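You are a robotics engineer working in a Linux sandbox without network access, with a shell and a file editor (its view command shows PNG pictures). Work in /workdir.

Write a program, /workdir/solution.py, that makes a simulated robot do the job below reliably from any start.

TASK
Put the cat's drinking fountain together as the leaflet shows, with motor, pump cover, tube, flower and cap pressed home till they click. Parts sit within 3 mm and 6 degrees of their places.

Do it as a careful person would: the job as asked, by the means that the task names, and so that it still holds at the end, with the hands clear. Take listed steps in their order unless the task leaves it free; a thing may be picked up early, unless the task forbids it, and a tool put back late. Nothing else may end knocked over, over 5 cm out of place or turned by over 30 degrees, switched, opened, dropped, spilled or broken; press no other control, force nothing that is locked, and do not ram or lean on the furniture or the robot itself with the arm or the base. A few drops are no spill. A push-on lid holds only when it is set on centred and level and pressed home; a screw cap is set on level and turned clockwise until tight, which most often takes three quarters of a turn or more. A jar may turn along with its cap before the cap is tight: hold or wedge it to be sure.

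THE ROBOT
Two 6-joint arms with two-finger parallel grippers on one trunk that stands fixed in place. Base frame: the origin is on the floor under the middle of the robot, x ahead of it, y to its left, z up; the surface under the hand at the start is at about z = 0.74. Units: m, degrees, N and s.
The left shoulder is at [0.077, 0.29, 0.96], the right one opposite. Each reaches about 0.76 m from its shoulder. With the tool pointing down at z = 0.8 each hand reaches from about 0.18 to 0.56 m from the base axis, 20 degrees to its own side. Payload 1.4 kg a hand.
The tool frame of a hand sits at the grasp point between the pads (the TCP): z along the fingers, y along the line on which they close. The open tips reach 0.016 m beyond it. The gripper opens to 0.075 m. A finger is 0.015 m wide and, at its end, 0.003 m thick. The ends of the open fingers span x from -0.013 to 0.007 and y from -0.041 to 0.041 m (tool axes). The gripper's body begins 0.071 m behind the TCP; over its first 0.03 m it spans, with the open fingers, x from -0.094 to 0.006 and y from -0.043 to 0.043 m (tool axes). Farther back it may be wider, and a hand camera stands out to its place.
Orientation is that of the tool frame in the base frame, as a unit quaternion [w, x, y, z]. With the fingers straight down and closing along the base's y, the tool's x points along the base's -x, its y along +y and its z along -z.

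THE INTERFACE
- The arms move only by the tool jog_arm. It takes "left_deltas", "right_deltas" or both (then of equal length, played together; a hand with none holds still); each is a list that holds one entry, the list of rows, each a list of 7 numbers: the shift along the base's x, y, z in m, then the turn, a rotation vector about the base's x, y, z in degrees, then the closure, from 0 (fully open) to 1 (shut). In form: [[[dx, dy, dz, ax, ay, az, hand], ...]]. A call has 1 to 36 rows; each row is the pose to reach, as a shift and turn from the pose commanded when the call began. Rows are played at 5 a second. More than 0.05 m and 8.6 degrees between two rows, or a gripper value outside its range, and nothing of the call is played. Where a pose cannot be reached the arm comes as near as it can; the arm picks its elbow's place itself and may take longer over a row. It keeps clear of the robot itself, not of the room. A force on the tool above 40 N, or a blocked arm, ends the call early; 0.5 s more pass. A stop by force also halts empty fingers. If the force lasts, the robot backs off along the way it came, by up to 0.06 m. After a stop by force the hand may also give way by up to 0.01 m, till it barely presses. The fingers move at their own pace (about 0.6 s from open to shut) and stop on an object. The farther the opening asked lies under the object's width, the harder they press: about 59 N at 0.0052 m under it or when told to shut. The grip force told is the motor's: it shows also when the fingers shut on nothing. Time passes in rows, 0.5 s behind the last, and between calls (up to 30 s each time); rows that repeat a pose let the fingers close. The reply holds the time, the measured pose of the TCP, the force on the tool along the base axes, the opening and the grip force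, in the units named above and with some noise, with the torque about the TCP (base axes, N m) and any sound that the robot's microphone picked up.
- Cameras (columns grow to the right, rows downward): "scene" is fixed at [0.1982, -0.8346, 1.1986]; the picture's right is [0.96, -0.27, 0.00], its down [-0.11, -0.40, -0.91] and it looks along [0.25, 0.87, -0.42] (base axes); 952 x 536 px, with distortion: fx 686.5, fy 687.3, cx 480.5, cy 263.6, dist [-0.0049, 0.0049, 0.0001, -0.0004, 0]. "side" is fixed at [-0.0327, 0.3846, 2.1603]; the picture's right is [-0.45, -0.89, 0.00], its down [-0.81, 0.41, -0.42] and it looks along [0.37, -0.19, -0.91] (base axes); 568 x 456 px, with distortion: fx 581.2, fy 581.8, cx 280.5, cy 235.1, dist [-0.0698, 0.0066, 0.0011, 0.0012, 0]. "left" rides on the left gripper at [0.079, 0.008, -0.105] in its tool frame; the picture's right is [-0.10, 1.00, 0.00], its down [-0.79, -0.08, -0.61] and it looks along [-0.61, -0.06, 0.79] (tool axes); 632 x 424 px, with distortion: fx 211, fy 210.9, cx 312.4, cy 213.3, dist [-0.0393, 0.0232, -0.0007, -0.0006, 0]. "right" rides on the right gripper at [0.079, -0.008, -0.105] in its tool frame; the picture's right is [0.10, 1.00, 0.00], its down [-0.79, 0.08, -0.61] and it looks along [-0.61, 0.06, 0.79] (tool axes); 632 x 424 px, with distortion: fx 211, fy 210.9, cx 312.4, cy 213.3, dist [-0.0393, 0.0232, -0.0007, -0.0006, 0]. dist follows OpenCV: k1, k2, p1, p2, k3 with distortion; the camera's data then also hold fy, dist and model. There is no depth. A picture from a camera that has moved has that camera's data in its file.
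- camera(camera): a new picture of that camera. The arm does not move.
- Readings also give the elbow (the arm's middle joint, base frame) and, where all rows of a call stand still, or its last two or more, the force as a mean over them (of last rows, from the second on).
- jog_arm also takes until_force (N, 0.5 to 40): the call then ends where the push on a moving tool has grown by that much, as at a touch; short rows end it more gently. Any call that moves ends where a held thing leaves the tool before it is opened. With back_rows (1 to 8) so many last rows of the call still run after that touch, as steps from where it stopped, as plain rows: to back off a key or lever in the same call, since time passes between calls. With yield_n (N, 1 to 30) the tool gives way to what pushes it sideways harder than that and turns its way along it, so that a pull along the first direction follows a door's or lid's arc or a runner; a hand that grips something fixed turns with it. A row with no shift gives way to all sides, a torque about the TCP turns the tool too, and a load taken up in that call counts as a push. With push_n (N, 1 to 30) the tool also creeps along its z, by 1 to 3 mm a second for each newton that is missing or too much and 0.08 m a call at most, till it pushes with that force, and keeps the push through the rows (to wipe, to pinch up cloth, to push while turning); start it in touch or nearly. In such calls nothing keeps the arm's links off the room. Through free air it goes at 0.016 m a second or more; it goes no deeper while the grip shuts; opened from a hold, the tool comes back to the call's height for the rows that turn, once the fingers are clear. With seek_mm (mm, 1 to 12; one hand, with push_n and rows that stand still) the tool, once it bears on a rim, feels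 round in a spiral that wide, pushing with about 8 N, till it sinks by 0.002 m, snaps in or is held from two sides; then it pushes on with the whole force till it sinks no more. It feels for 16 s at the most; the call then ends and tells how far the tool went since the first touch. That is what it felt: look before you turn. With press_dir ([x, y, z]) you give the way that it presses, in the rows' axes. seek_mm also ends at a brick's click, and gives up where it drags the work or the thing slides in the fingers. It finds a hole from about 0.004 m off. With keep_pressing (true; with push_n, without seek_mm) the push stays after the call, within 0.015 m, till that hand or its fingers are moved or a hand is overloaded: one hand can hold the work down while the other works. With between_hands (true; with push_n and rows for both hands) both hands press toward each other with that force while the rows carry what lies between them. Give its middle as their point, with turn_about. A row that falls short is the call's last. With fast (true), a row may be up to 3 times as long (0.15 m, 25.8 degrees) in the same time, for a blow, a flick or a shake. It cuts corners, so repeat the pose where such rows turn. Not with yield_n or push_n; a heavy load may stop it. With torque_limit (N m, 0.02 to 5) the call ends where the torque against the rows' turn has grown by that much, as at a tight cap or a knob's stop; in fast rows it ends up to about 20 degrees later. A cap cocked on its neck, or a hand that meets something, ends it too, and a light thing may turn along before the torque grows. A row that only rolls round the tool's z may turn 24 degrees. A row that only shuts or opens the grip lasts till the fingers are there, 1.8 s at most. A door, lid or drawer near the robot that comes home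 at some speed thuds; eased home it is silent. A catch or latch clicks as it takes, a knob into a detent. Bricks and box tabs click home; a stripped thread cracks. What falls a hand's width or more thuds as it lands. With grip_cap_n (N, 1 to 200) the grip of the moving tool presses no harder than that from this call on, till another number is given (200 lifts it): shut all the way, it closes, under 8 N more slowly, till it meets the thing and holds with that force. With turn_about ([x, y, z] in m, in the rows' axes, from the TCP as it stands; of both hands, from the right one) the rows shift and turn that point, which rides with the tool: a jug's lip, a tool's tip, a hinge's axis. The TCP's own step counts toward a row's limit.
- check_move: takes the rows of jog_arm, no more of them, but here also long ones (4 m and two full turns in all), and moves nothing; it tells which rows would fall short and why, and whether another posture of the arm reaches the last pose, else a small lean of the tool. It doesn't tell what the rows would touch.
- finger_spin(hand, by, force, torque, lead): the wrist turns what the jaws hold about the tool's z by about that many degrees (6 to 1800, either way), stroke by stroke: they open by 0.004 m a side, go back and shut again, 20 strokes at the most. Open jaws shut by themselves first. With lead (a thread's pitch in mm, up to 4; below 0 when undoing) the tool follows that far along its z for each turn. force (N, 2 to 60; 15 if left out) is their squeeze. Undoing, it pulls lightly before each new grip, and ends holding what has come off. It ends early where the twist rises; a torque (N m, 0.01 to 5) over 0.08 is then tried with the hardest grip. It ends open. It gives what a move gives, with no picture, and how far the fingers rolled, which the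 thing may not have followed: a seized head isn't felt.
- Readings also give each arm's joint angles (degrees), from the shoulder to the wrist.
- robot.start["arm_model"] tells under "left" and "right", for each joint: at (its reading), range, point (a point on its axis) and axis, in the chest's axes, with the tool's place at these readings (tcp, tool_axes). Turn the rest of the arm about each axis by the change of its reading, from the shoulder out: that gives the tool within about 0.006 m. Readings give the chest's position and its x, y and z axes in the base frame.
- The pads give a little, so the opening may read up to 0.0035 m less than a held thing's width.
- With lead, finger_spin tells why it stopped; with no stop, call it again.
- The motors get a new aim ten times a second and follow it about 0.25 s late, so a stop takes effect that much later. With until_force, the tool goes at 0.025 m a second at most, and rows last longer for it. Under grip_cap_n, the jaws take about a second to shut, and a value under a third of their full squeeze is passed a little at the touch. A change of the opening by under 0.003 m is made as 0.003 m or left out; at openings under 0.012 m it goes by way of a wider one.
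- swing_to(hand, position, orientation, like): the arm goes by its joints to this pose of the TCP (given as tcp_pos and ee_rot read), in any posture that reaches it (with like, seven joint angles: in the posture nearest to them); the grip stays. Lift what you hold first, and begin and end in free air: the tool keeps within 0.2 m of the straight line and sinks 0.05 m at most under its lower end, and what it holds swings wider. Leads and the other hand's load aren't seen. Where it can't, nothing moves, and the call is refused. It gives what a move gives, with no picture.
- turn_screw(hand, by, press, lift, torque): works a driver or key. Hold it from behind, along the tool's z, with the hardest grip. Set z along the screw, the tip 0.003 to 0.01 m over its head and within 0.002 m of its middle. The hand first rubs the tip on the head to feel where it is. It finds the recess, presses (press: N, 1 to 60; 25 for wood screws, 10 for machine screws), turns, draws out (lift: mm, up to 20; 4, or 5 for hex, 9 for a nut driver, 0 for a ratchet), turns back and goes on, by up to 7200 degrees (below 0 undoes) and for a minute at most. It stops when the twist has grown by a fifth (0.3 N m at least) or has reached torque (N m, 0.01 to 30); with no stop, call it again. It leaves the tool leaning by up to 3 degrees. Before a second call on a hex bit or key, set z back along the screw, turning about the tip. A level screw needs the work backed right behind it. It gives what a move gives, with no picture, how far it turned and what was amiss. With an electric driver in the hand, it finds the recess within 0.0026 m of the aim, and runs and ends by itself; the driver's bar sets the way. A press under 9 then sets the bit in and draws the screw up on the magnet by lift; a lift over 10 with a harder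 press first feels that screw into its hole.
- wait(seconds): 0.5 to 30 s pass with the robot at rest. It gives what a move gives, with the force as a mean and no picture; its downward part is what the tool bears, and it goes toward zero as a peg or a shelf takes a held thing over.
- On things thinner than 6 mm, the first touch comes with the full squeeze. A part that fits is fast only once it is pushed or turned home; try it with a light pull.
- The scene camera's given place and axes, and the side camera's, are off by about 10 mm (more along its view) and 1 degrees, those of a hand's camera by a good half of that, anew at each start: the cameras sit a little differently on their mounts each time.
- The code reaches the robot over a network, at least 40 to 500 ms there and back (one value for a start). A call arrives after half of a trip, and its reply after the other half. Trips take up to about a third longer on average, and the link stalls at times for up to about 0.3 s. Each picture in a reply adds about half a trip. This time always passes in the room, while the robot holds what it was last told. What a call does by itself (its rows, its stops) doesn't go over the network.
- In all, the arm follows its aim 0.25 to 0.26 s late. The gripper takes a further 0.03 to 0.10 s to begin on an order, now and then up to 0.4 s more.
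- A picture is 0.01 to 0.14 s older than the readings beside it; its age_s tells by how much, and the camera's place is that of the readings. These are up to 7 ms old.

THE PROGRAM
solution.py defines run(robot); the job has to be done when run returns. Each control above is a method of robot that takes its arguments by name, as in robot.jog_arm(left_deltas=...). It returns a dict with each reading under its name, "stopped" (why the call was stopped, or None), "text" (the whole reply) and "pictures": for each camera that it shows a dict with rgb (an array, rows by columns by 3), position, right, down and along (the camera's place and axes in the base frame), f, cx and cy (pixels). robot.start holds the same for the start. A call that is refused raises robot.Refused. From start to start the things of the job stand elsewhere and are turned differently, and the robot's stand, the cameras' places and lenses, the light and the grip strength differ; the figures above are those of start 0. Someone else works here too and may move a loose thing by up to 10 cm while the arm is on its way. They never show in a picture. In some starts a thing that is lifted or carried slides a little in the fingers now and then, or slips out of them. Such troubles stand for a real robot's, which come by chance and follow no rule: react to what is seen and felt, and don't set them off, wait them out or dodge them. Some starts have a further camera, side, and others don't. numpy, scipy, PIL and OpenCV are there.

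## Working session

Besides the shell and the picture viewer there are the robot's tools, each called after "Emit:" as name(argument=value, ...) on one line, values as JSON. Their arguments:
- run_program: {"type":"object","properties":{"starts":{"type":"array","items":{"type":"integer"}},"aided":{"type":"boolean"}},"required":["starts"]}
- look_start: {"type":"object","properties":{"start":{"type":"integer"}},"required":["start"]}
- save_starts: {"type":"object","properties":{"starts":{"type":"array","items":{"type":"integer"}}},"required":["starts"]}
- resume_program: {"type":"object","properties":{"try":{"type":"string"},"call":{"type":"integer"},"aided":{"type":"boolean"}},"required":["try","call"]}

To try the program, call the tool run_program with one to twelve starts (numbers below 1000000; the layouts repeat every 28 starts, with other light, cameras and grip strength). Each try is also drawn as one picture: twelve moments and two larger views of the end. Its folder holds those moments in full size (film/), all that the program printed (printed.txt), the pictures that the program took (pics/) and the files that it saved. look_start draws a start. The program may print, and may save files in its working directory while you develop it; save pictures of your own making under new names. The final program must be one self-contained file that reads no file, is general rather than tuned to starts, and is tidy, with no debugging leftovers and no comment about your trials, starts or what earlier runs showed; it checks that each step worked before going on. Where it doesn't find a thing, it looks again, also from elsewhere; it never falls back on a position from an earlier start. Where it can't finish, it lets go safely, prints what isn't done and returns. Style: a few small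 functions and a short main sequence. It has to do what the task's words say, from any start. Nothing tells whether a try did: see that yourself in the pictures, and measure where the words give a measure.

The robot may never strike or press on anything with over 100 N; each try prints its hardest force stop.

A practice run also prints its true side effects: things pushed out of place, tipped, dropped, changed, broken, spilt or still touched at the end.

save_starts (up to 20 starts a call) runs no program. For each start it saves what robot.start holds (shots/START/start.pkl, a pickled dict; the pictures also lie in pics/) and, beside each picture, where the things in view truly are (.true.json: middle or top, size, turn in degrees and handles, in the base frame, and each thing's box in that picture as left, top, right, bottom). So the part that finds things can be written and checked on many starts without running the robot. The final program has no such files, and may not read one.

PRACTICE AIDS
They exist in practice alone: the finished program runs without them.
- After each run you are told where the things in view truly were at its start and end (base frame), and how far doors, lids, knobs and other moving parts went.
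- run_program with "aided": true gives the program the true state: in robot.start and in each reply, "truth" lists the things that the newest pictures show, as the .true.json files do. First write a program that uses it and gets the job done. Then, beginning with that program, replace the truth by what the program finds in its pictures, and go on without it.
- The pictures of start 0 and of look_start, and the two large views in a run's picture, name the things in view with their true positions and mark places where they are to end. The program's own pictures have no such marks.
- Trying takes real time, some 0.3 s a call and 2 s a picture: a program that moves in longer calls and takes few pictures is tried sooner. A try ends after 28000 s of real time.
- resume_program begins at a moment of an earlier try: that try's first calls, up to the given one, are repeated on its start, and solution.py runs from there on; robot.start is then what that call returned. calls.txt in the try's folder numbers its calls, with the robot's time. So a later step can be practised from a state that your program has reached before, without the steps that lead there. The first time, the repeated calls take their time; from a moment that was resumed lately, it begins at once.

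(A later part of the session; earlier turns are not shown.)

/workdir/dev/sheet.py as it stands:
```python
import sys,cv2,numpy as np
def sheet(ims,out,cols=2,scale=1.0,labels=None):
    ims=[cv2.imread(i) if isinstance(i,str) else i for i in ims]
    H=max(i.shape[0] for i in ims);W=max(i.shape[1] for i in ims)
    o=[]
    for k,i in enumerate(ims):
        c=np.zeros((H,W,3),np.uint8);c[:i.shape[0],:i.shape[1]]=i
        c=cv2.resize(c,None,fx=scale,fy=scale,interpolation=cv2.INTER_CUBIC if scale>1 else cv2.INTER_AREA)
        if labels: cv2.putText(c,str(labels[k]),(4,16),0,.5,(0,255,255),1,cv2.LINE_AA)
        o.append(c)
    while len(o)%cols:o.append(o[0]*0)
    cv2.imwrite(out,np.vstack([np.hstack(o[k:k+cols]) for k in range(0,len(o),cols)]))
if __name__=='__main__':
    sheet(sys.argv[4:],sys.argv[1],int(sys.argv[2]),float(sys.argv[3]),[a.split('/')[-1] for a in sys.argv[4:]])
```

View /workdir/v/a.png

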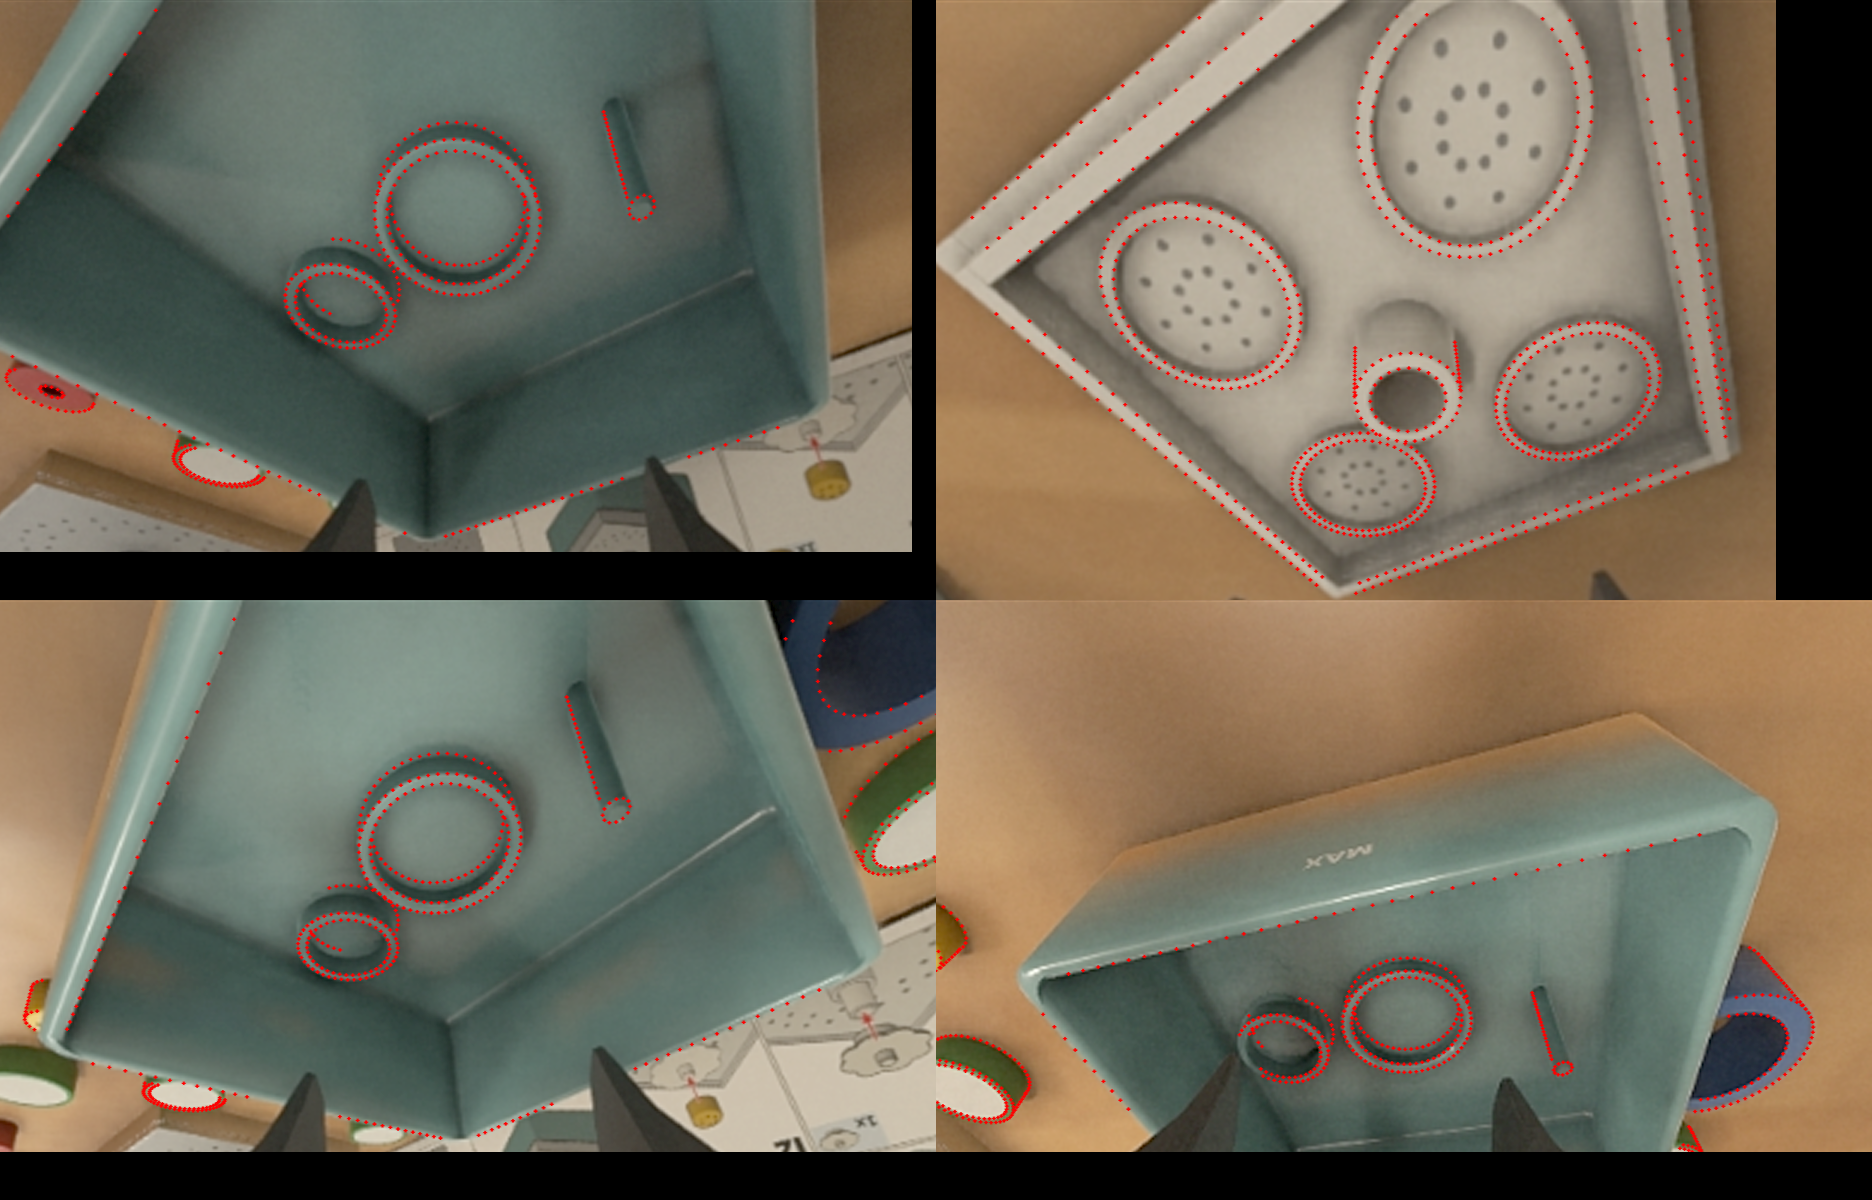

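```bash
cd /workdir; ls; ls dev runs; cat dev/kin.py; cat dev/rb.py
```

```text
dev
layouts.pkl
ov.py
ov2.py
pics
runs
shots
solution.py
start0
v
dev:
__pycache__
ba.pkl
ba_im.pkl
c1.py
c2.py
c3.py
e1.pkl
e2.pkl
e3.pkl
kin.py
mod.py
rb.py
sheet.py
vis.py

runs:
003_start0
004_start0
005_start1
import numpy as np
from scipy.spatial.transform import Rotation as Rot
SIDE={'left':1.0,'right':-1.0}
RANGE=np.array([[-148,173],[-88,118],[2,175],[-88,88],[2,178],[-118,118]],float)
L1,L2,BEND,L4,L6=0.264,0.2522,13.77,0.074,0.1663
def quat2R(q): return Rot.from_quat([q[1],q[2],q[3],q[0]]).as_matrix()
def R2quat(R):
    x,y,z,w=Rot.from_matrix(R).as_quat(); return [w,x,y,z]
def rx(a): return Rot.from_euler('x',a,degrees=True).as_matrix()
def ry(a): return Rot.from_euler('y',a,degrees=True).as_matrix()
def rz(a): return Rot.from_euler('z',a,degrees=True).as_matrix()
DOWN=np.diag([-1.,1,-1])
def tool(yaw,tilt,roll=0):
    return rz(yaw)@ry(-tilt)@DOWN@rz(roll)
def fk(hand,q):
    s=SIDE[hand]
    R=rz(-s*q[0]); p=np.array([.06,.3*s,.96])+R@[.02,0,0]
    p=p+R@ry(q[1])@[0,0,L1]
    p=p+R@ry(q[1]+q[2]-BEND)@[0,0,L2]
    R=R@ry(q[1]+q[2]+q[3])
    p=p+R@[0,0,L4]
    R=R@rx(-s*(q[4]-90))@rz(-s*q[5])
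    return p+R@[.044,0,L6],R
def ik(hand,p,R):
    s=SIDE[hand]
    w=np.asarray(p)-L6*R[:,2]-.044*R[:,0]-[.06,.3*s,.96]
    az=np.degrees(np.arctan2(w[1],w[0]))
    M=rz(-az)@R
    pit=np.degrees(np.arctan2(M[0,2],M[2,2]))%360
    r=np.hypot(w[0],w[1])-.02-L4*np.sin(np.radians(pit)); h=w[2]-L4*np.cos(np.radians(pit))
    c=(r*r+h*h-L1*L1-L2*L2)/(2*L1*L2)
    if abs(c)>1: return None
    e=np.arccos(c)
    q2=np.degrees(np.arctan2(r,h)-np.arctan2(L2*np.sin(e),L1+L2*np.cos(e)))
    q3=np.degrees(e)+BEND
    N=ry(-pit)@M
    q5=90-s*np.degrees(np.arctan2(-N[1,2],N[2,2]))
    q6=-s*np.degrees(np.arctan2(-N[0,1],N[0,0]))
    return np.array([-s*az,q2,q3,pit-q2-q3,q5,q6])
def ok(q,m=2): return q is not None and bool(np.all(q>RANGE[:,0]+m) and np.all(q<RANGE[:,1]-m))
if __name__=='__main__':
    import pickle
    for i in range(0,28,4):
        s=pickle.load(open(f'/workdir/shots/{i}/start.pkl','rb'))
        for h in SIDE:
            q=np.delete(s[h+'_joint angles'],2); p,R=fk(h,q)
            print(h,q,np.round(1000*(p-s[h+'_tcp_pos']),1),np.round(Rot.from_matrix(R.T@quat2R(s[h+'_ee_rot'])).as_rotvec(degrees=True),2),np.round(ik(h,s[h+'_tcp_pos'],quat2R(s[h+'_ee_rot']))-q,2))
    for z in (.755,.78,.82,.86,.9,.95,1.0):
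        o=[]
        for t in (0,10,20,30,40,50,60):
            rs=[r for r in np.arange(.1,.8,.005) if ok(ik('left',[.06+r,.3,z],tool(0,t)),1)]
            o.append('%d:%.2f-%.3f'%(t,min(rs),max(rs)) if rs else '')
        print(z,o)
import numpy as np,pickle,time,os
from kin import *
class Bot:
    def __init__(s,robot):
        s.r=robot; s.log=[]; s.last=robot.start; s.n=0
        s.cmd={h:(np.array(robot.start[h+'_tcp_pos']),quat2R(robot.start[h+'_ee_rot'])) for h in SIDE}
        s.grip={h:0. if robot.start[h+'_width']>.07 else 1. for h in SIDE}
        s.rec('start',{},robot.start)
    def rec(s,name,kw,o,tag=None):
        s.log.append(dict(name=name,kw=kw,o=o,tag=tag,cmd=dict(s.cmd)))
    def save(s,name):
        pickle.dump(s.log,open('/workdir/dev/'+name+'.pkl','wb'))
    def call(s,name,tag=None,**kw):
        t=time.time()
        o=getattr(s.r,name)(**kw); 
        if 'left_tcp_pos' in o: s.last=o
        s.rec(name,kw,o,tag); s.log[-1]['dt']=time.time()-t
        return o
    def pose(s,h): return np.array(s.last[h+'_tcp_pos']),quat2R(s.last[h+'_ee_rot'])
    def go(s,h,p,R,grip=None,step=.03,rstep=7,hold=2,**kw):
        p=np.array(p,float)
        if grip is not None: s.grip[h]=grip
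        while True:
            p0,R0=s.cmd[h]; d=p-p0; w=Rot.from_matrix(R@R0.T).as_rotvec(degrees=True)
            n=max(1,int(np.ceil(max(np.linalg.norm(d)/step,np.linalg.norm(w)/rstep))))
            m=min(n,36-hold)
            rows=[[*(d*k/n),*(w*k/n),s.grip[h]] for k in range(1,m+1)]
            rows+=[rows[-1]]*hold
            s.cmd[h]=(p0+d*m/n,Rot.from_rotvec(w*m/n,degrees=True).as_matrix()@R0)
            o=s.call('jog_arm',**{h+'_deltas':[[[float(v) for v in r] for r in rows]]},**kw)
            if m==n or o['stopped']: return o
    def pic(s,c,tag=None): return s.call('camera',tag,camera=c)
def az(h,p): return np.degrees(np.arctan2(p[1]-.3*SIDE[h],p[0]-.06))
def frame(z,x):
    z=np.array(z,float);z/=np.linalg.norm(z);x=np.array(x,float);x=x-z*(x@z);x/=np.linalg.norm(x)
    return np.stack([x,np.cross(z,x),z],1)
def tilt_for(h,p,z=.86):
    for t in range(10,55,5):
        if ok(ik(h,[p[0],p[1],z],tool(az(h,p),t))): return t
def pick(b,h,xy,z,w,roll=0,t=None,H=.87,f=25):
    t=tilt_for(h,xy) if t is None else t; R=rz(roll)@tool(az(h,xy),t)
    g=1-min(.075,w+.024)/.075
    b.go(h,[*xy,H],R,g); 
    b.go(h,[*xy,z+.03],R); b.pic(h)
    b.go(h,[*xy,z],R,step=.01); b.pic(h)
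    o=b.go(h,[*xy,z],R,1,hold=4,grip_cap_n=f)
    print('pick',xy,t,'w',o[h+'_width'],o[h+'_grip_force'],o[h+'_tcp_pos'],o[h+'_ft_force'],o['stopped'])
    o=b.go(h,[*xy,H],R); b.pic(h)
    print('   lifted',o[h+'_width'],o[h+'_tcp_pos'],o[h+'_mean force'],o['stopped'])
    return t
def put(b,h,xy,z,t,w,roll=0,H=.87):
    R=rz(roll)@tool(az(h,xy),t)
    b.go(h,[*xy,H],R);b.go(h,[*xy,z+.012],R)
    o=b.go(h,[*xy,z-.001],R,step=.005)
    b.go(h,[*xy,z-.001],R,1-min(.075,w+.024)/.075,hold=3)
    b.go(h,[*xy,H],R)
```

```bash
cd /workdir; cat dev/vis.py; cat dev/mod.py; cat dev/c2.py
```

```text
import numpy as np,cv2,pickle
from scipy.spatial.transform import Rotation as Rot
from scipy.optimize import least_squares
from kin import *
def T(R=np.eye(3),p=(0,0,0)):
    M=np.eye(4);M[:3,:3]=R;M[:3,3]=p;return M
def ap(M,P): return P@M[:3,:3].T+M[:3,3]
inv=np.linalg.inv
def dT(x): return T(Rot.from_rotvec(x[3:6]).as_matrix(),x[:3])
def lg(M): return np.r_[M[:3,3],Rot.from_matrix(M[:3,:3]).as_rotvec()]
def fmt(M):
    x=lg(M);return '[%6.1f %6.1f %6.1f | %5.2f %5.2f %5.2f]'%(*(x[:3]*1000),*np.degrees(x[3:]))
class View:
    def __init__(s,d):
        s.rgb=np.asarray(d['rgb']);s.f=np.array([d['f'],d.get('fy',d['f'])]);s.c=np.array([d['cx'],d['cy']]);s.k=np.array(d.get('dist',[0]*5),float)
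        R=np.array([d['right'],d['down'],d['along']],float).T
        s.T=T(Rot.from_matrix(R).as_matrix(),d['position'])
        s.im=cv2.GaussianBlur(np.log(s.rgb.astype(np.float32)+12),(0,0),.7)
    def proj(s,P):
        z=np.maximum(P[...,2],1e-3);x=P[...,0]/z;y=P[...,1]/z;r=x*x+y*y;k=s.k
        g=1+k[0]*r+k[1]*r*r
        return np.stack([x*g+2*k[2]*x*y+k[3]*(r+2*x*x),y*g+k[2]*(r+2*y*y)+2*k[3]*x*y],-1)*s.f+s.c
    def ray(s,uv):
        K=np.array([[s.f[0],0,s.c[0]],[0,s.f[1],s.c[1]],[0,0,1]])
        xy=cv2.undistortPointsIter(np.array(uv,float).reshape(-1,1,2),K,s.k,None,None,(3,30,1e-6))[:,0]
        return np.c_[xy,np.ones(len(xy))]
    def samp(s,uv,im=None):
        return cv2.remap(s.im if im is None else im,uv[...,0].astype(np.float32),uv[...,1].astype(np.float32),cv2.INTER_CUBIC,borderMode=cv2.BORDER_REPLICATE)
def zoom(v,box,sc,pts=(),gain=1.0,grid=0):
    x0,y0,x1,y1=[int(a) for a in box]
    im=cv2.warpAffine(v.rgb[...,::-1],np.array([[sc,0,-sc*x0],[0,sc,-sc*y0]],float),(int((x1-x0)*sc),int((y1-y0)*sc)),flags=cv2.INTER_CUBIC)
    im=(255*(im/255.)**(1/gain)).astype(np.uint8)
    if grid:
        for x in range(-(-x0//grid)*grid,x1,grid):
            cv2.line(im,(int((x-x0)*sc),0),(int((x-x0)*sc),8),(0,255,255));cv2.putText(im,str(x),(int((x-x0)*sc)-10,20),0,.35,(0,255,255))
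            for y in range(-(-y0//grid)*grid,y1,grid): cv2.circle(im,(int((x-x0)*sc),int((y-y0)*sc)),1,(0,255,255),-1)
        for y in range(-(-y0//grid)*grid,y1,grid):
            cv2.putText(im,str(y),(2,int((y-y0)*sc)+4),0,.35,(0,255,255))
    for uv,c in pts:
        for u in uv: cv2.circle(im,tuple(np.round(np.clip((u-[x0,y0])*sc*16,-1e6,1e6)).astype(int)),20,c,-1,cv2.LINE_AA,4)
    return im
def load(name):
    L=pickle.load(open('/workdir/dev/'+name+'.pkl','rb'));out=[];last=None
    for e in L:
        o=e['o']
        if 'left_tcp_pos' in o:last=o
        for c,d in o['pictures'].items():
            v=View(d);v.cam=c;v.o=last;v.truth=o.get('truth');v.tag=e['tag'];out.append(v)
            if c in SIDE: v.tool=T(quat2R(last[c+'_ee_rot']),last[c+'_tcp_pos']);v.w=last[c+'_width'];v.q=np.delete(last[c+'_joint angles'],2)
    return out
from vis import *
# solids: (ri,ro,z0,z1,cx,cy,square) mm ; edges: (kind,r,z,z1,cx,cy)
def ring(ri,ro,z0,z1,cx=0,cy=0,sq=0): return (ri,ro,z0,z1,cx,cy,sq)
def O(r,z,cx=0,cy=0,p=0): return ['o',r,z,z,cx,cy,p]
def S(r,z,p=0,k='s'): return [k,r,z,z,0,0,p]
def V_(r,z0,z1,cx=0,cy=0): return ['v',r,z0,z1,cx,cy,0]
Q=[(37,37),(-37,37),(-37,-37),(37,-37)]
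RHO=1.8
M={
'pump motor':([ring(6.9,20,0,24),ring(6.9,16.5,24,30)],[O(19.8,.7),O(20,24),O(16.5,29.3),O(6.9,29.2,p=-1),V_(20,1,24)]),
'pump rotor':([ring(0,6,0,16.5),ring(0,11.5,16.5,29)],[O(6,0),V_(6,0,16),O(11.5,16.5,p=1),['b',11.5,29,29,0,0,1]]),
'pump cover':([ring(0,20,0,22.5),ring(3,6,22,34)],[O(20,0.3),O(19.8,22),V_(20,0,22),O(6,22.6,p=-1),V_(6,23,33),O(5.7,33.2),O(3.2,34.3,p=-1)]),
'pump sleeve':([ring(20.6,28,0,32)],[O(28,.4),O(27.8,32),O(20.6,32,p=-1),V_(28,0,32)]),
'riser tube':([ring(6.3,14,0,3),ring(6.3,9,3,76)],[O(14,0),O(14,3),V_(9,3,75),O(9,75.3),O(6.3,76),O(7.2,0)]),
'mineral cartridge':([ring(0,14,0,42)],[O(14,1),O(13.7,41.5),V_(14,1,42)]),
'level float':([ring(3.6,13,0,18)],[O(12.8,0),O(12.9,18),O(3.6,18,p=-1),V_(12.9,0,18)]),
'carbon filter':([ring(0,20.7,0,16.5)],[O(20.6,.8),O(20.7,16.6),O(17.9,16.8,p=1),V_(20.6,1.5,16)]),
'flower spout':([ring(0,13.3,0,15),ring(0,25,15,19),ring(0,5.3,19,27)],[['f',28,18.8,18.8,0,0,0],O(5.4,26.7),O(5.3,19,p=-1),V_(5.3,19,27)]),
'bubbler cap':([ring(0,11,0,15.5)],[O(11,0),O(10.8,15.2),V_(11,0,15)]),
'fountain basin':([ring(76,80,0,69.5,sq=1),ring(0,80,0,4,sq=1),ring(20.5,24.5,3,12),ring(15,18,3,16,49,0),ring(0,3,3,46,-52,0)],
   [S(79.5,1),S(78,68,k='r'),O(21,12,p=-1),O(24.3,12,p=1),O(15,16,49,0,-1),O(18,16,49,0,1),O(24.3,4,p=-1),O(20.5,4,p=1),V_(3,4,45,-52,0),O(3,46,-52,0,1),O(18,4,49,0,-1),O(15,4,49,0,1)]),
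'filter holder':([ring(70.5,75.5,0,14.5,sq=1),ring(75,80,6,8,sq=1),ring(0,75,0,3,sq=1),ring(10,14,3,27)]+[ring(21.5,24.5,3,7,*q) for q in Q],
   [S(80.2,8),S(75.5,14.5,1),S(70.5,14.5,-1),O(10,26.7,p=-1),O(14,26.6,p=1),V_(14,3,27),O(14,3,p=-1)]+[O(21.5,7,*q,-1) for q in Q]+[O(24.5,7,*q,1) for q in Q]),
'drinking dish':([ring(78,80,0,21,sq=1),ring(0,80,0,17.8,sq=1),ring(10,14,17,35)],[S(80,21),S(78,21),S(80,0),O(10,35.5,p=-1),O(14,35),V_(14,18,35),O(14,17.9)]),
}
def blocked(P,eye,solids,eps=.6):
    D=eye-P; L=np.linalg.norm(D,axis=1); D=D/L[:,None]; dz=np.where(abs(D[:,2])<1e-6,1e-6,D[:,2])
    hit=np.zeros(len(P),bool)
    for ri,ro,z0,z1,cx,cy,sq in solids:
        a=(z0+eps-P[:,2])/dz;b=(z1-eps-P[:,2])/dz
        t0=np.maximum(np.minimum(a,b),0);t1=np.minimum(np.maximum(a,b),L)
        p=P[:,:2]-[cx,cy];d=D[:,:2]
        if sq:
            d=np.where(abs(d)<1e-6,1e-6,d);a=(-ro+eps-p)/d;b=(ro-eps-p)/d
            t0=np.maximum(t0,np.minimum(a,b).max(1));t1=np.minimum(t1,np.maximum(a,b).min(1))
            far=np.maximum(abs(p+d*t0[:,None]).max(1),abs(p+d*t1[:,None]).max(1));near=0
        else:
            nr=lambda t:np.linalg.norm(p+d*t[:,None],axis=1)
            far=np.maximum(nr(t0),nr(t1));near=nr(np.clip(-(p*d).sum(1)/((d*d).sum(1)+1e-12),t0,np.maximum(t0,t1)))
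        hit|=(t1>t0)&(near<ro-eps)&((far>ri+eps)|(ri==0))
    return hit
def curves(edges,eye,sp=2.5):
    out=[]
    for k,(kind,r,z0,z1,cx,cy,pol) in enumerate(edges):
        if kind in 'of':
            a=np.linspace(0,2*np.pi,max(12,int(2*np.pi*r/sp)),endpoint=False)
            rad=np.c_[np.cos(a),np.sin(a),0*a];tg=np.c_[-np.sin(a),np.cos(a),0*a];P=rad*r+[cx,cy,z0]
            if kind=='f':
                b=np.radians(np.arange(-40,41,16));c=np.repeat(np.arange(8)*np.pi/4,len(b));b=np.tile(b,8)+c
                rad=np.c_[np.cos(b),np.sin(b),0*b];tg=np.c_[-np.sin(b),np.cos(b),0*b];P=(r-10)*np.c_[np.cos(c),np.sin(c),0*c]+10*rad+[0,0,z0]
        elif kind in 'sr':
            u=np.arange(-r+10,r-9,sp*1.6);P=[];tg=[];rad=[]
            for n in ([1,0,0],[0,1,0],[-1,0,0],[0,-1,0]):
                n=np.array(n,float);t=np.cross([0,0,1],n);P.append(n*r+u[:,None]*t+[0,0,z0]);tg.append(t+0*u[:,None]);rad.append(n+0*u[:,None])
            P,tg,rad=map(np.vstack,(P,tg,rad))
            if kind=='r':
                m=np.cross(tg,eye-P);m*=np.sign(m[:,2:])/np.linalg.norm(m,axis=1)[:,None];P=P+RHO*m
        elif kind=='b':
            a=np.repeat(np.arange(8)*np.pi/4,8);u=np.tile([5.5,7,8.5,10,5.5,7,8.5,10],8);sg=np.tile([1]*4+[-1]*4,8)
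            tg=np.c_[np.cos(a),np.sin(a),0*a];rad=np.c_[-np.sin(a),np.cos(a),0*a]*sg[:,None];P=tg*u[:,None]+rad*(r-10.8)+[0,0,z0]
        elif kind=='v':
            d=eye[:2]-[cx,cy];D=np.hypot(*d)
            if D<=r*1.2: continue
            z=np.arange(z0+1.5,z1-1,sp*.7);a=np.repeat(np.arctan2(d[1],d[0])+np.array([1,-1])*np.arccos(r/D),len(z))
            rad=np.c_[np.cos(a),np.sin(a),0*a];P=rad*r+np.c_[cx+0*a,cy+0*a,np.tile(z,2)];tg=np.tile([0,0,1.],(len(a),1))
        out.append((P,tg,rad,np.full(len(P),k)))
    return [np.concatenate(a) for a in zip(*out)]
FING=np.array([[3,0,16],[3,3,16],[6,12,-25],[6,22,-57],[6,22,-68],[6,0,-68],[-3,0,16],[-94,0,-68],[-94,8,-68]])*1e-3
def gmask(v,mount=None):
    Mi=inv(v.T)@v.tool if mount is None else inv(mount)
    m=np.zeros(v.rgb.shape[:2],np.uint8)
    for s in(1,-1):
        P=(FING+[0,v.w/2,0])*[1,s,1]
        cv2.fillConvexPoly(m,cv2.convexHull(np.round(v.proj(ap(Mi,P))).astype(np.int32)),1)
    P=np.array([[x,y,z] for x in(.008,-.09) for y in(-.05,.05) for z in(-.064,-.11)])
    cv2.fillConvexPoly(m,cv2.convexHull(np.round(v.proj(ap(Mi,P))).astype(np.int32)),1)
    return cv2.dilate(m,np.ones((13,13),np.uint8))
def truth_T(t):
    if t['name']=='riser tube' and t['tilt']>45:
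        R=rz(t['yaw'])@ry(t['tilt'])
    else: R=rz(t['yaw'])
    return T(R,np.array(t['centre'])-R[:,2]*t['size'][2]/2 if t['tilt'] else [*t['centre'][:2],t['foot_top_z'][0]])
def visible(v,Tc,objs,i,mask):
    name,To=objs[i];eye=ap(inv(To),Tc[:3,3])*1000
    P,tg,rad,k=curves(M[name][1],eye)
    C=inv(Tc)@To;Pc=ap(C,P/1000);uv=v.proj(Pc);H,W=v.rgb.shape[:2]
    g=(Pc[:,2]>.02)&(abs(Pc[:,0])<1.7*Pc[:,2])&(abs(Pc[:,1])<1.3*Pc[:,2])&(uv[:,0]>4)&(uv[:,0]<W-5)&(uv[:,1]>4)&(uv[:,1]<H-5)
    if mask is not None: g[g]=mask[uv[g,1].astype(int),uv[g,0].astype(int)]==0
    for n2,T2 in objs:
        if g.any():
            X=inv(T2)@To;g[g]=~blocked(ap(X,P[g]/1000)*1000,ap(inv(T2),Tc[:3,3])*1000,M[n2][0],.6 if T2 is To else -1)
    t=v.proj(ap(C,(P+tg*.1)/1000))-uv;t/=np.linalg.norm(t,axis=1)[:,None]+1e-12
    n=np.c_[t[:,1],-t[:,0]];n*=np.sign(((v.proj(ap(C,(P+rad*.1)/1000))-uv)*n).sum(1)+1e-12)[:,None]
    v.pol=np.array([e[6] for e in M[name][1]])[k][g]
    return P[g],rad[g],k[g],uv[g],n[g],v.pol
def prep(v):
    a=v.rgb.astype(np.float32)
    v.im=cv2.GaussianBlur(a/a.mean(),(0,0),.6)
def search(v,uv,n,reach,pol):
    t=np.arange(-reach-1,reach+1.01,.5);tg=np.c_[-n[:,1],n[:,0]]
    pr=sum(v.samp(uv[:,None]+n[:,None]*t[None,:,None]+k*tg[:,None]) for k in(-1,0,1))/3
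    d=pr[:,2:]-pr[:,:-2];lum=d.mean(2);g=np.sqrt(lum**2+4*((d-lum[...,None])**2).mean(2));t=t[1:-1]
    g=g*(lum*pol[:,None]<=0)
    pk=(g[:,1:-1]>=g[:,:-2])&(g[:,1:-1]>=g[:,2:])
    sc=np.where(pk,np.minimum(g[:,1:-1],.15)*np.exp(-.5*(t[1:-1]/(.7*reach))**2),0);j=sc.argmax(1)+1;r=np.arange(len(uv))
    a,b,c=g[r,j-1],g[r,j],g[r,j+1]
    off=t[j]+.25*(a-c)/np.minimum(a-2*b+c,-1e-9)
    w=np.clip((b-.012)/.05,0,1)*(sc.max(1)>0)
    return np.where(w>0,off,0),w
def coarse(v,Tc,objs,mask,R=30):
    d=[visible(v,Tc,objs,i,mask) for i in range(len(objs))]
    uv=np.vstack([a[3] for a in d]);n=np.vstack([a[4] for a in d]);ray=v.ray(uv)
    im=cv2.GaussianBlur(v.im,(0,0),1.2);gx=cv2.Sobel(im,5,1,0)/8;gy=cv2.Sobel(im,5,0,1)/8
    s=np.random.default_rng(0).permutation(len(uv))[:400];ray=ray[s];n=n[s]
    best=np.zeros(3)
    for rng,st in((7,.7),(1,.25)):
        g=np.arange(-rng,rng+.01,st);G=np.stack(np.meshgrid(g,g,g),-1).reshape(-1,3)+best
        Rm=Rot.from_rotvec(G,degrees=True).as_matrix()
        u=v.proj(np.einsum('kji,nj->kni',Rm,ray)).astype(np.float32)
        f=lambda I:cv2.remap(I,u[...,0],u[...,1],cv2.INTER_LINEAR)
        a=np.linalg.norm(f(gx)*n[None,:,:1]+f(gy)*n[None,:,1:],axis=2);b=np.linalg.norm(f(gx)*n[None,:,1:]-f(gy)*n[None,:,:1],axis=2)
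        best=G[(np.minimum(a,.08)-.7*np.minimum(b,.08)).sum(1).argmax()]
    return Tc@T(Rot.from_rotvec(best,degrees=True).as_matrix())
def fitcam(v,Tc,objs,mask,reaches=(6,5,4,3,2,2)):
    for reach in reaches:
        d=[visible(v,Tc,objs,i,mask) for i in range(len(objs))]
        P=np.vstack([ap(o[1],a[0]/1000) for a,o in zip(d,objs)]);uv=np.vstack([a[3] for a in d]);n=np.vstack([a[4] for a in d])
        off,w=search(v,uv,n,reach,np.concatenate([a[5] for a in d]));m=uv+n*off[:,None]
        f=lambda x:w*((v.proj(ap(inv(Tc@dT(x)),P))-m)*n).sum(1)
        r=least_squares(f,np.zeros(6),loss='cauchy',f_scale=reach/4,x_scale=[.001]*3+[.005]*3,max_nfev=10);Tc=Tc@dT(r.x)
    return Tc,uv,m[w>0],r.fun[w>.5]
from mod import *
import mod,sys
from sheet import sheet
import scipy.sparse as sp, scipy.sparse.linalg as spl
views=[];objT={}
for run in('e1','e2','e3'):
    for v in load(run):
        if v.cam not in SIDE or v.truth is None: continue
        if any(t['foot_top_z'][0]>.7405 and t['name']!='x' and t['centre'][2]>.8 for t in v.truth): continue
        v.keys=[]
        for t in v.truth:
            if t['foot_top_z'][0]>.7405: continue
            k=(run,t['name'],tuple(t['centre']),t['yaw']);objT.setdefault(k,truth_T(t))
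            if np.linalg.norm(objT[k][:3,3]-v.T[:3,3])<.33: v.keys.append(k)
        if not v.keys: continue
        v.run=run;prep(v);v.mask=gmask(v);views.append(v)
ref={}
for v in views:
    ob=[(k[1],objT[k]) for k in v.keys]
    far=[(t['name'],truth_T(t)) for t in v.truth if t['foot_top_z'][0]<.7405 and np.linalg.norm(np.array(t['centre'])-v.T[:3,3])<.5]
    v.Tc=coarse(v,v.T,far,v.mask);v.Tc,uv,m,res=fitcam(v,v.Tc,far,v.mask,(6,4,3));v.T0=v.Tc.copy()
views=[v for v in views if np.linalg.norm(lg(inv(v.T)@v.Tc)[3:])<np.radians(7)]
print(len(views))
M0={n:[list(e) for e in M[n][1]] for n in M};O0=dict(objT)
ix={};N=0
def var(k,n):
    global N
    ix[k]=N;N+=n
for i in range(len(views)):var(i,6)
for k in objT:var(k,6)
for n in M:
    for j in range(len(M[n][1])):var((n,j),4)
for reach in(4,4,4,3,3,3,3,2.5,2.5,2,2,2,2):
    H=np.zeros((N,N));g=np.zeros(N);st={}
    for i,v in enumerate(views):
        ob=[(k[1],objT[k]) for k in v.keys];v.uv=[]
        for j,k in enumerate(v.keys):
            P,rad,e,uv,n,pol=visible(v,v.Tc,ob,j,v.mask)
            if len(P)<5: continue
            off,w=search(v,uv,n,reach,pol);C=inv(v.Tc)@objT[k];Pc=ap(C,P/1000);v.uv.append(uv)
            a=np.stack([((v.proj(Pc+1e-5*d)-uv)*n).sum(1)/1e-5 for d in np.eye(3)],1);b=a@C[:3,:3]
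            sc=np.linalg.norm(a,axis=1)/1000
            W=w/(1+(off/(reach/4))**2)*np.minimum(sc,2)/2*(sc>.8)
            J=np.c_[-a,-np.cross(Pc,a),b,np.cross(P/1000,b),(b*rad).sum(1)/1000,b[:,2]/1000,b[:,:2]/1000]
            for q in np.unique(e):
                s=e==q;id=np.r_[ix[i]+np.arange(6),ix[k]+np.arange(6),ix[(k[1],q)]+np.arange(4)]
                H[np.ix_(id,id)]+=J[s].T@(J[s]*W[s,None]);g[id]+=J[s].T@(W[s]*off[s])
                st.setdefault((k[1],q),[]).append(np.c_[off[s],w[s],sc[s]][sc[s]>.8])
    def prior(i,cur,sig):
        id=ix[i]+np.arange(len(cur));H[id,id]+=1/np.array(sig)**2;g[id]-=np.array(cur)/np.array(sig)**2
    for i,v in enumerate(views):v.H=H[ix[i]:ix[i]+6,ix[i]:ix[i]+6].copy();prior(i,lg(inv(v.T0)@v.Tc),[.001]*3+[.005]*3)
    for k in objT:prior(k,lg(inv(O0[k])@objT[k]),[.0001,.0001,1e-6,1e-6,1e-6,.01] if k[1]!='riser tube' else [.0003,.0003,.0003,.005,.005,.001])
    for n in M:
        for j,e in enumerate(M[n][1]):
            e0=M0[n][j];c=.5 if(e0[4] or e0[5]) else 1e-4
            prior((n,j),[e[1]-e0[1],e[2]-e0[2],e[4]-e0[4],e[5]-e0[5]],[.5,.5 if e[0]!='v' else 1e-4,c,c])
    x=np.linalg.solve(H,g)
    for i,v in enumerate(views):v.Tc=v.Tc@dT(x[ix[i]:ix[i]+6])
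    for k in objT:objT[k]=objT[k]@dT(x[ix[k]:ix[k]+6])
    for n in M:
        for j,e in enumerate(M[n][1]):
            d=x[ix[(n,j)]:][:4];e[1]+=d[0];e[2]+=d[1];e[3]+=d[1];e[4]+=d[2];e[5]+=d[3]
for n in M:
    print(n)
    for j,e in enumerate(M[n][1]):
        s=np.vstack(st.get((n,j),[np.zeros((1,3))]));gd=s[:,1]>.3
        print('   ',M0[n][j],'->',np.round(e[1:6],2),'n',len(s),'seen %.2f'%gd.mean(),'mad %.2f'%(np.median(abs(s[gd,0])) if gd.any() else 9))
pickle.dump([(v.run,v.cam,v.q,v.tool,v.T,v.Tc,v.w,v.H) for v in views],open('ba.pkl','wb'))
pickle.dump(([(v.run,v.rgb,v.uv) for v in views]),open('ba_im.pkl','wb'))
```

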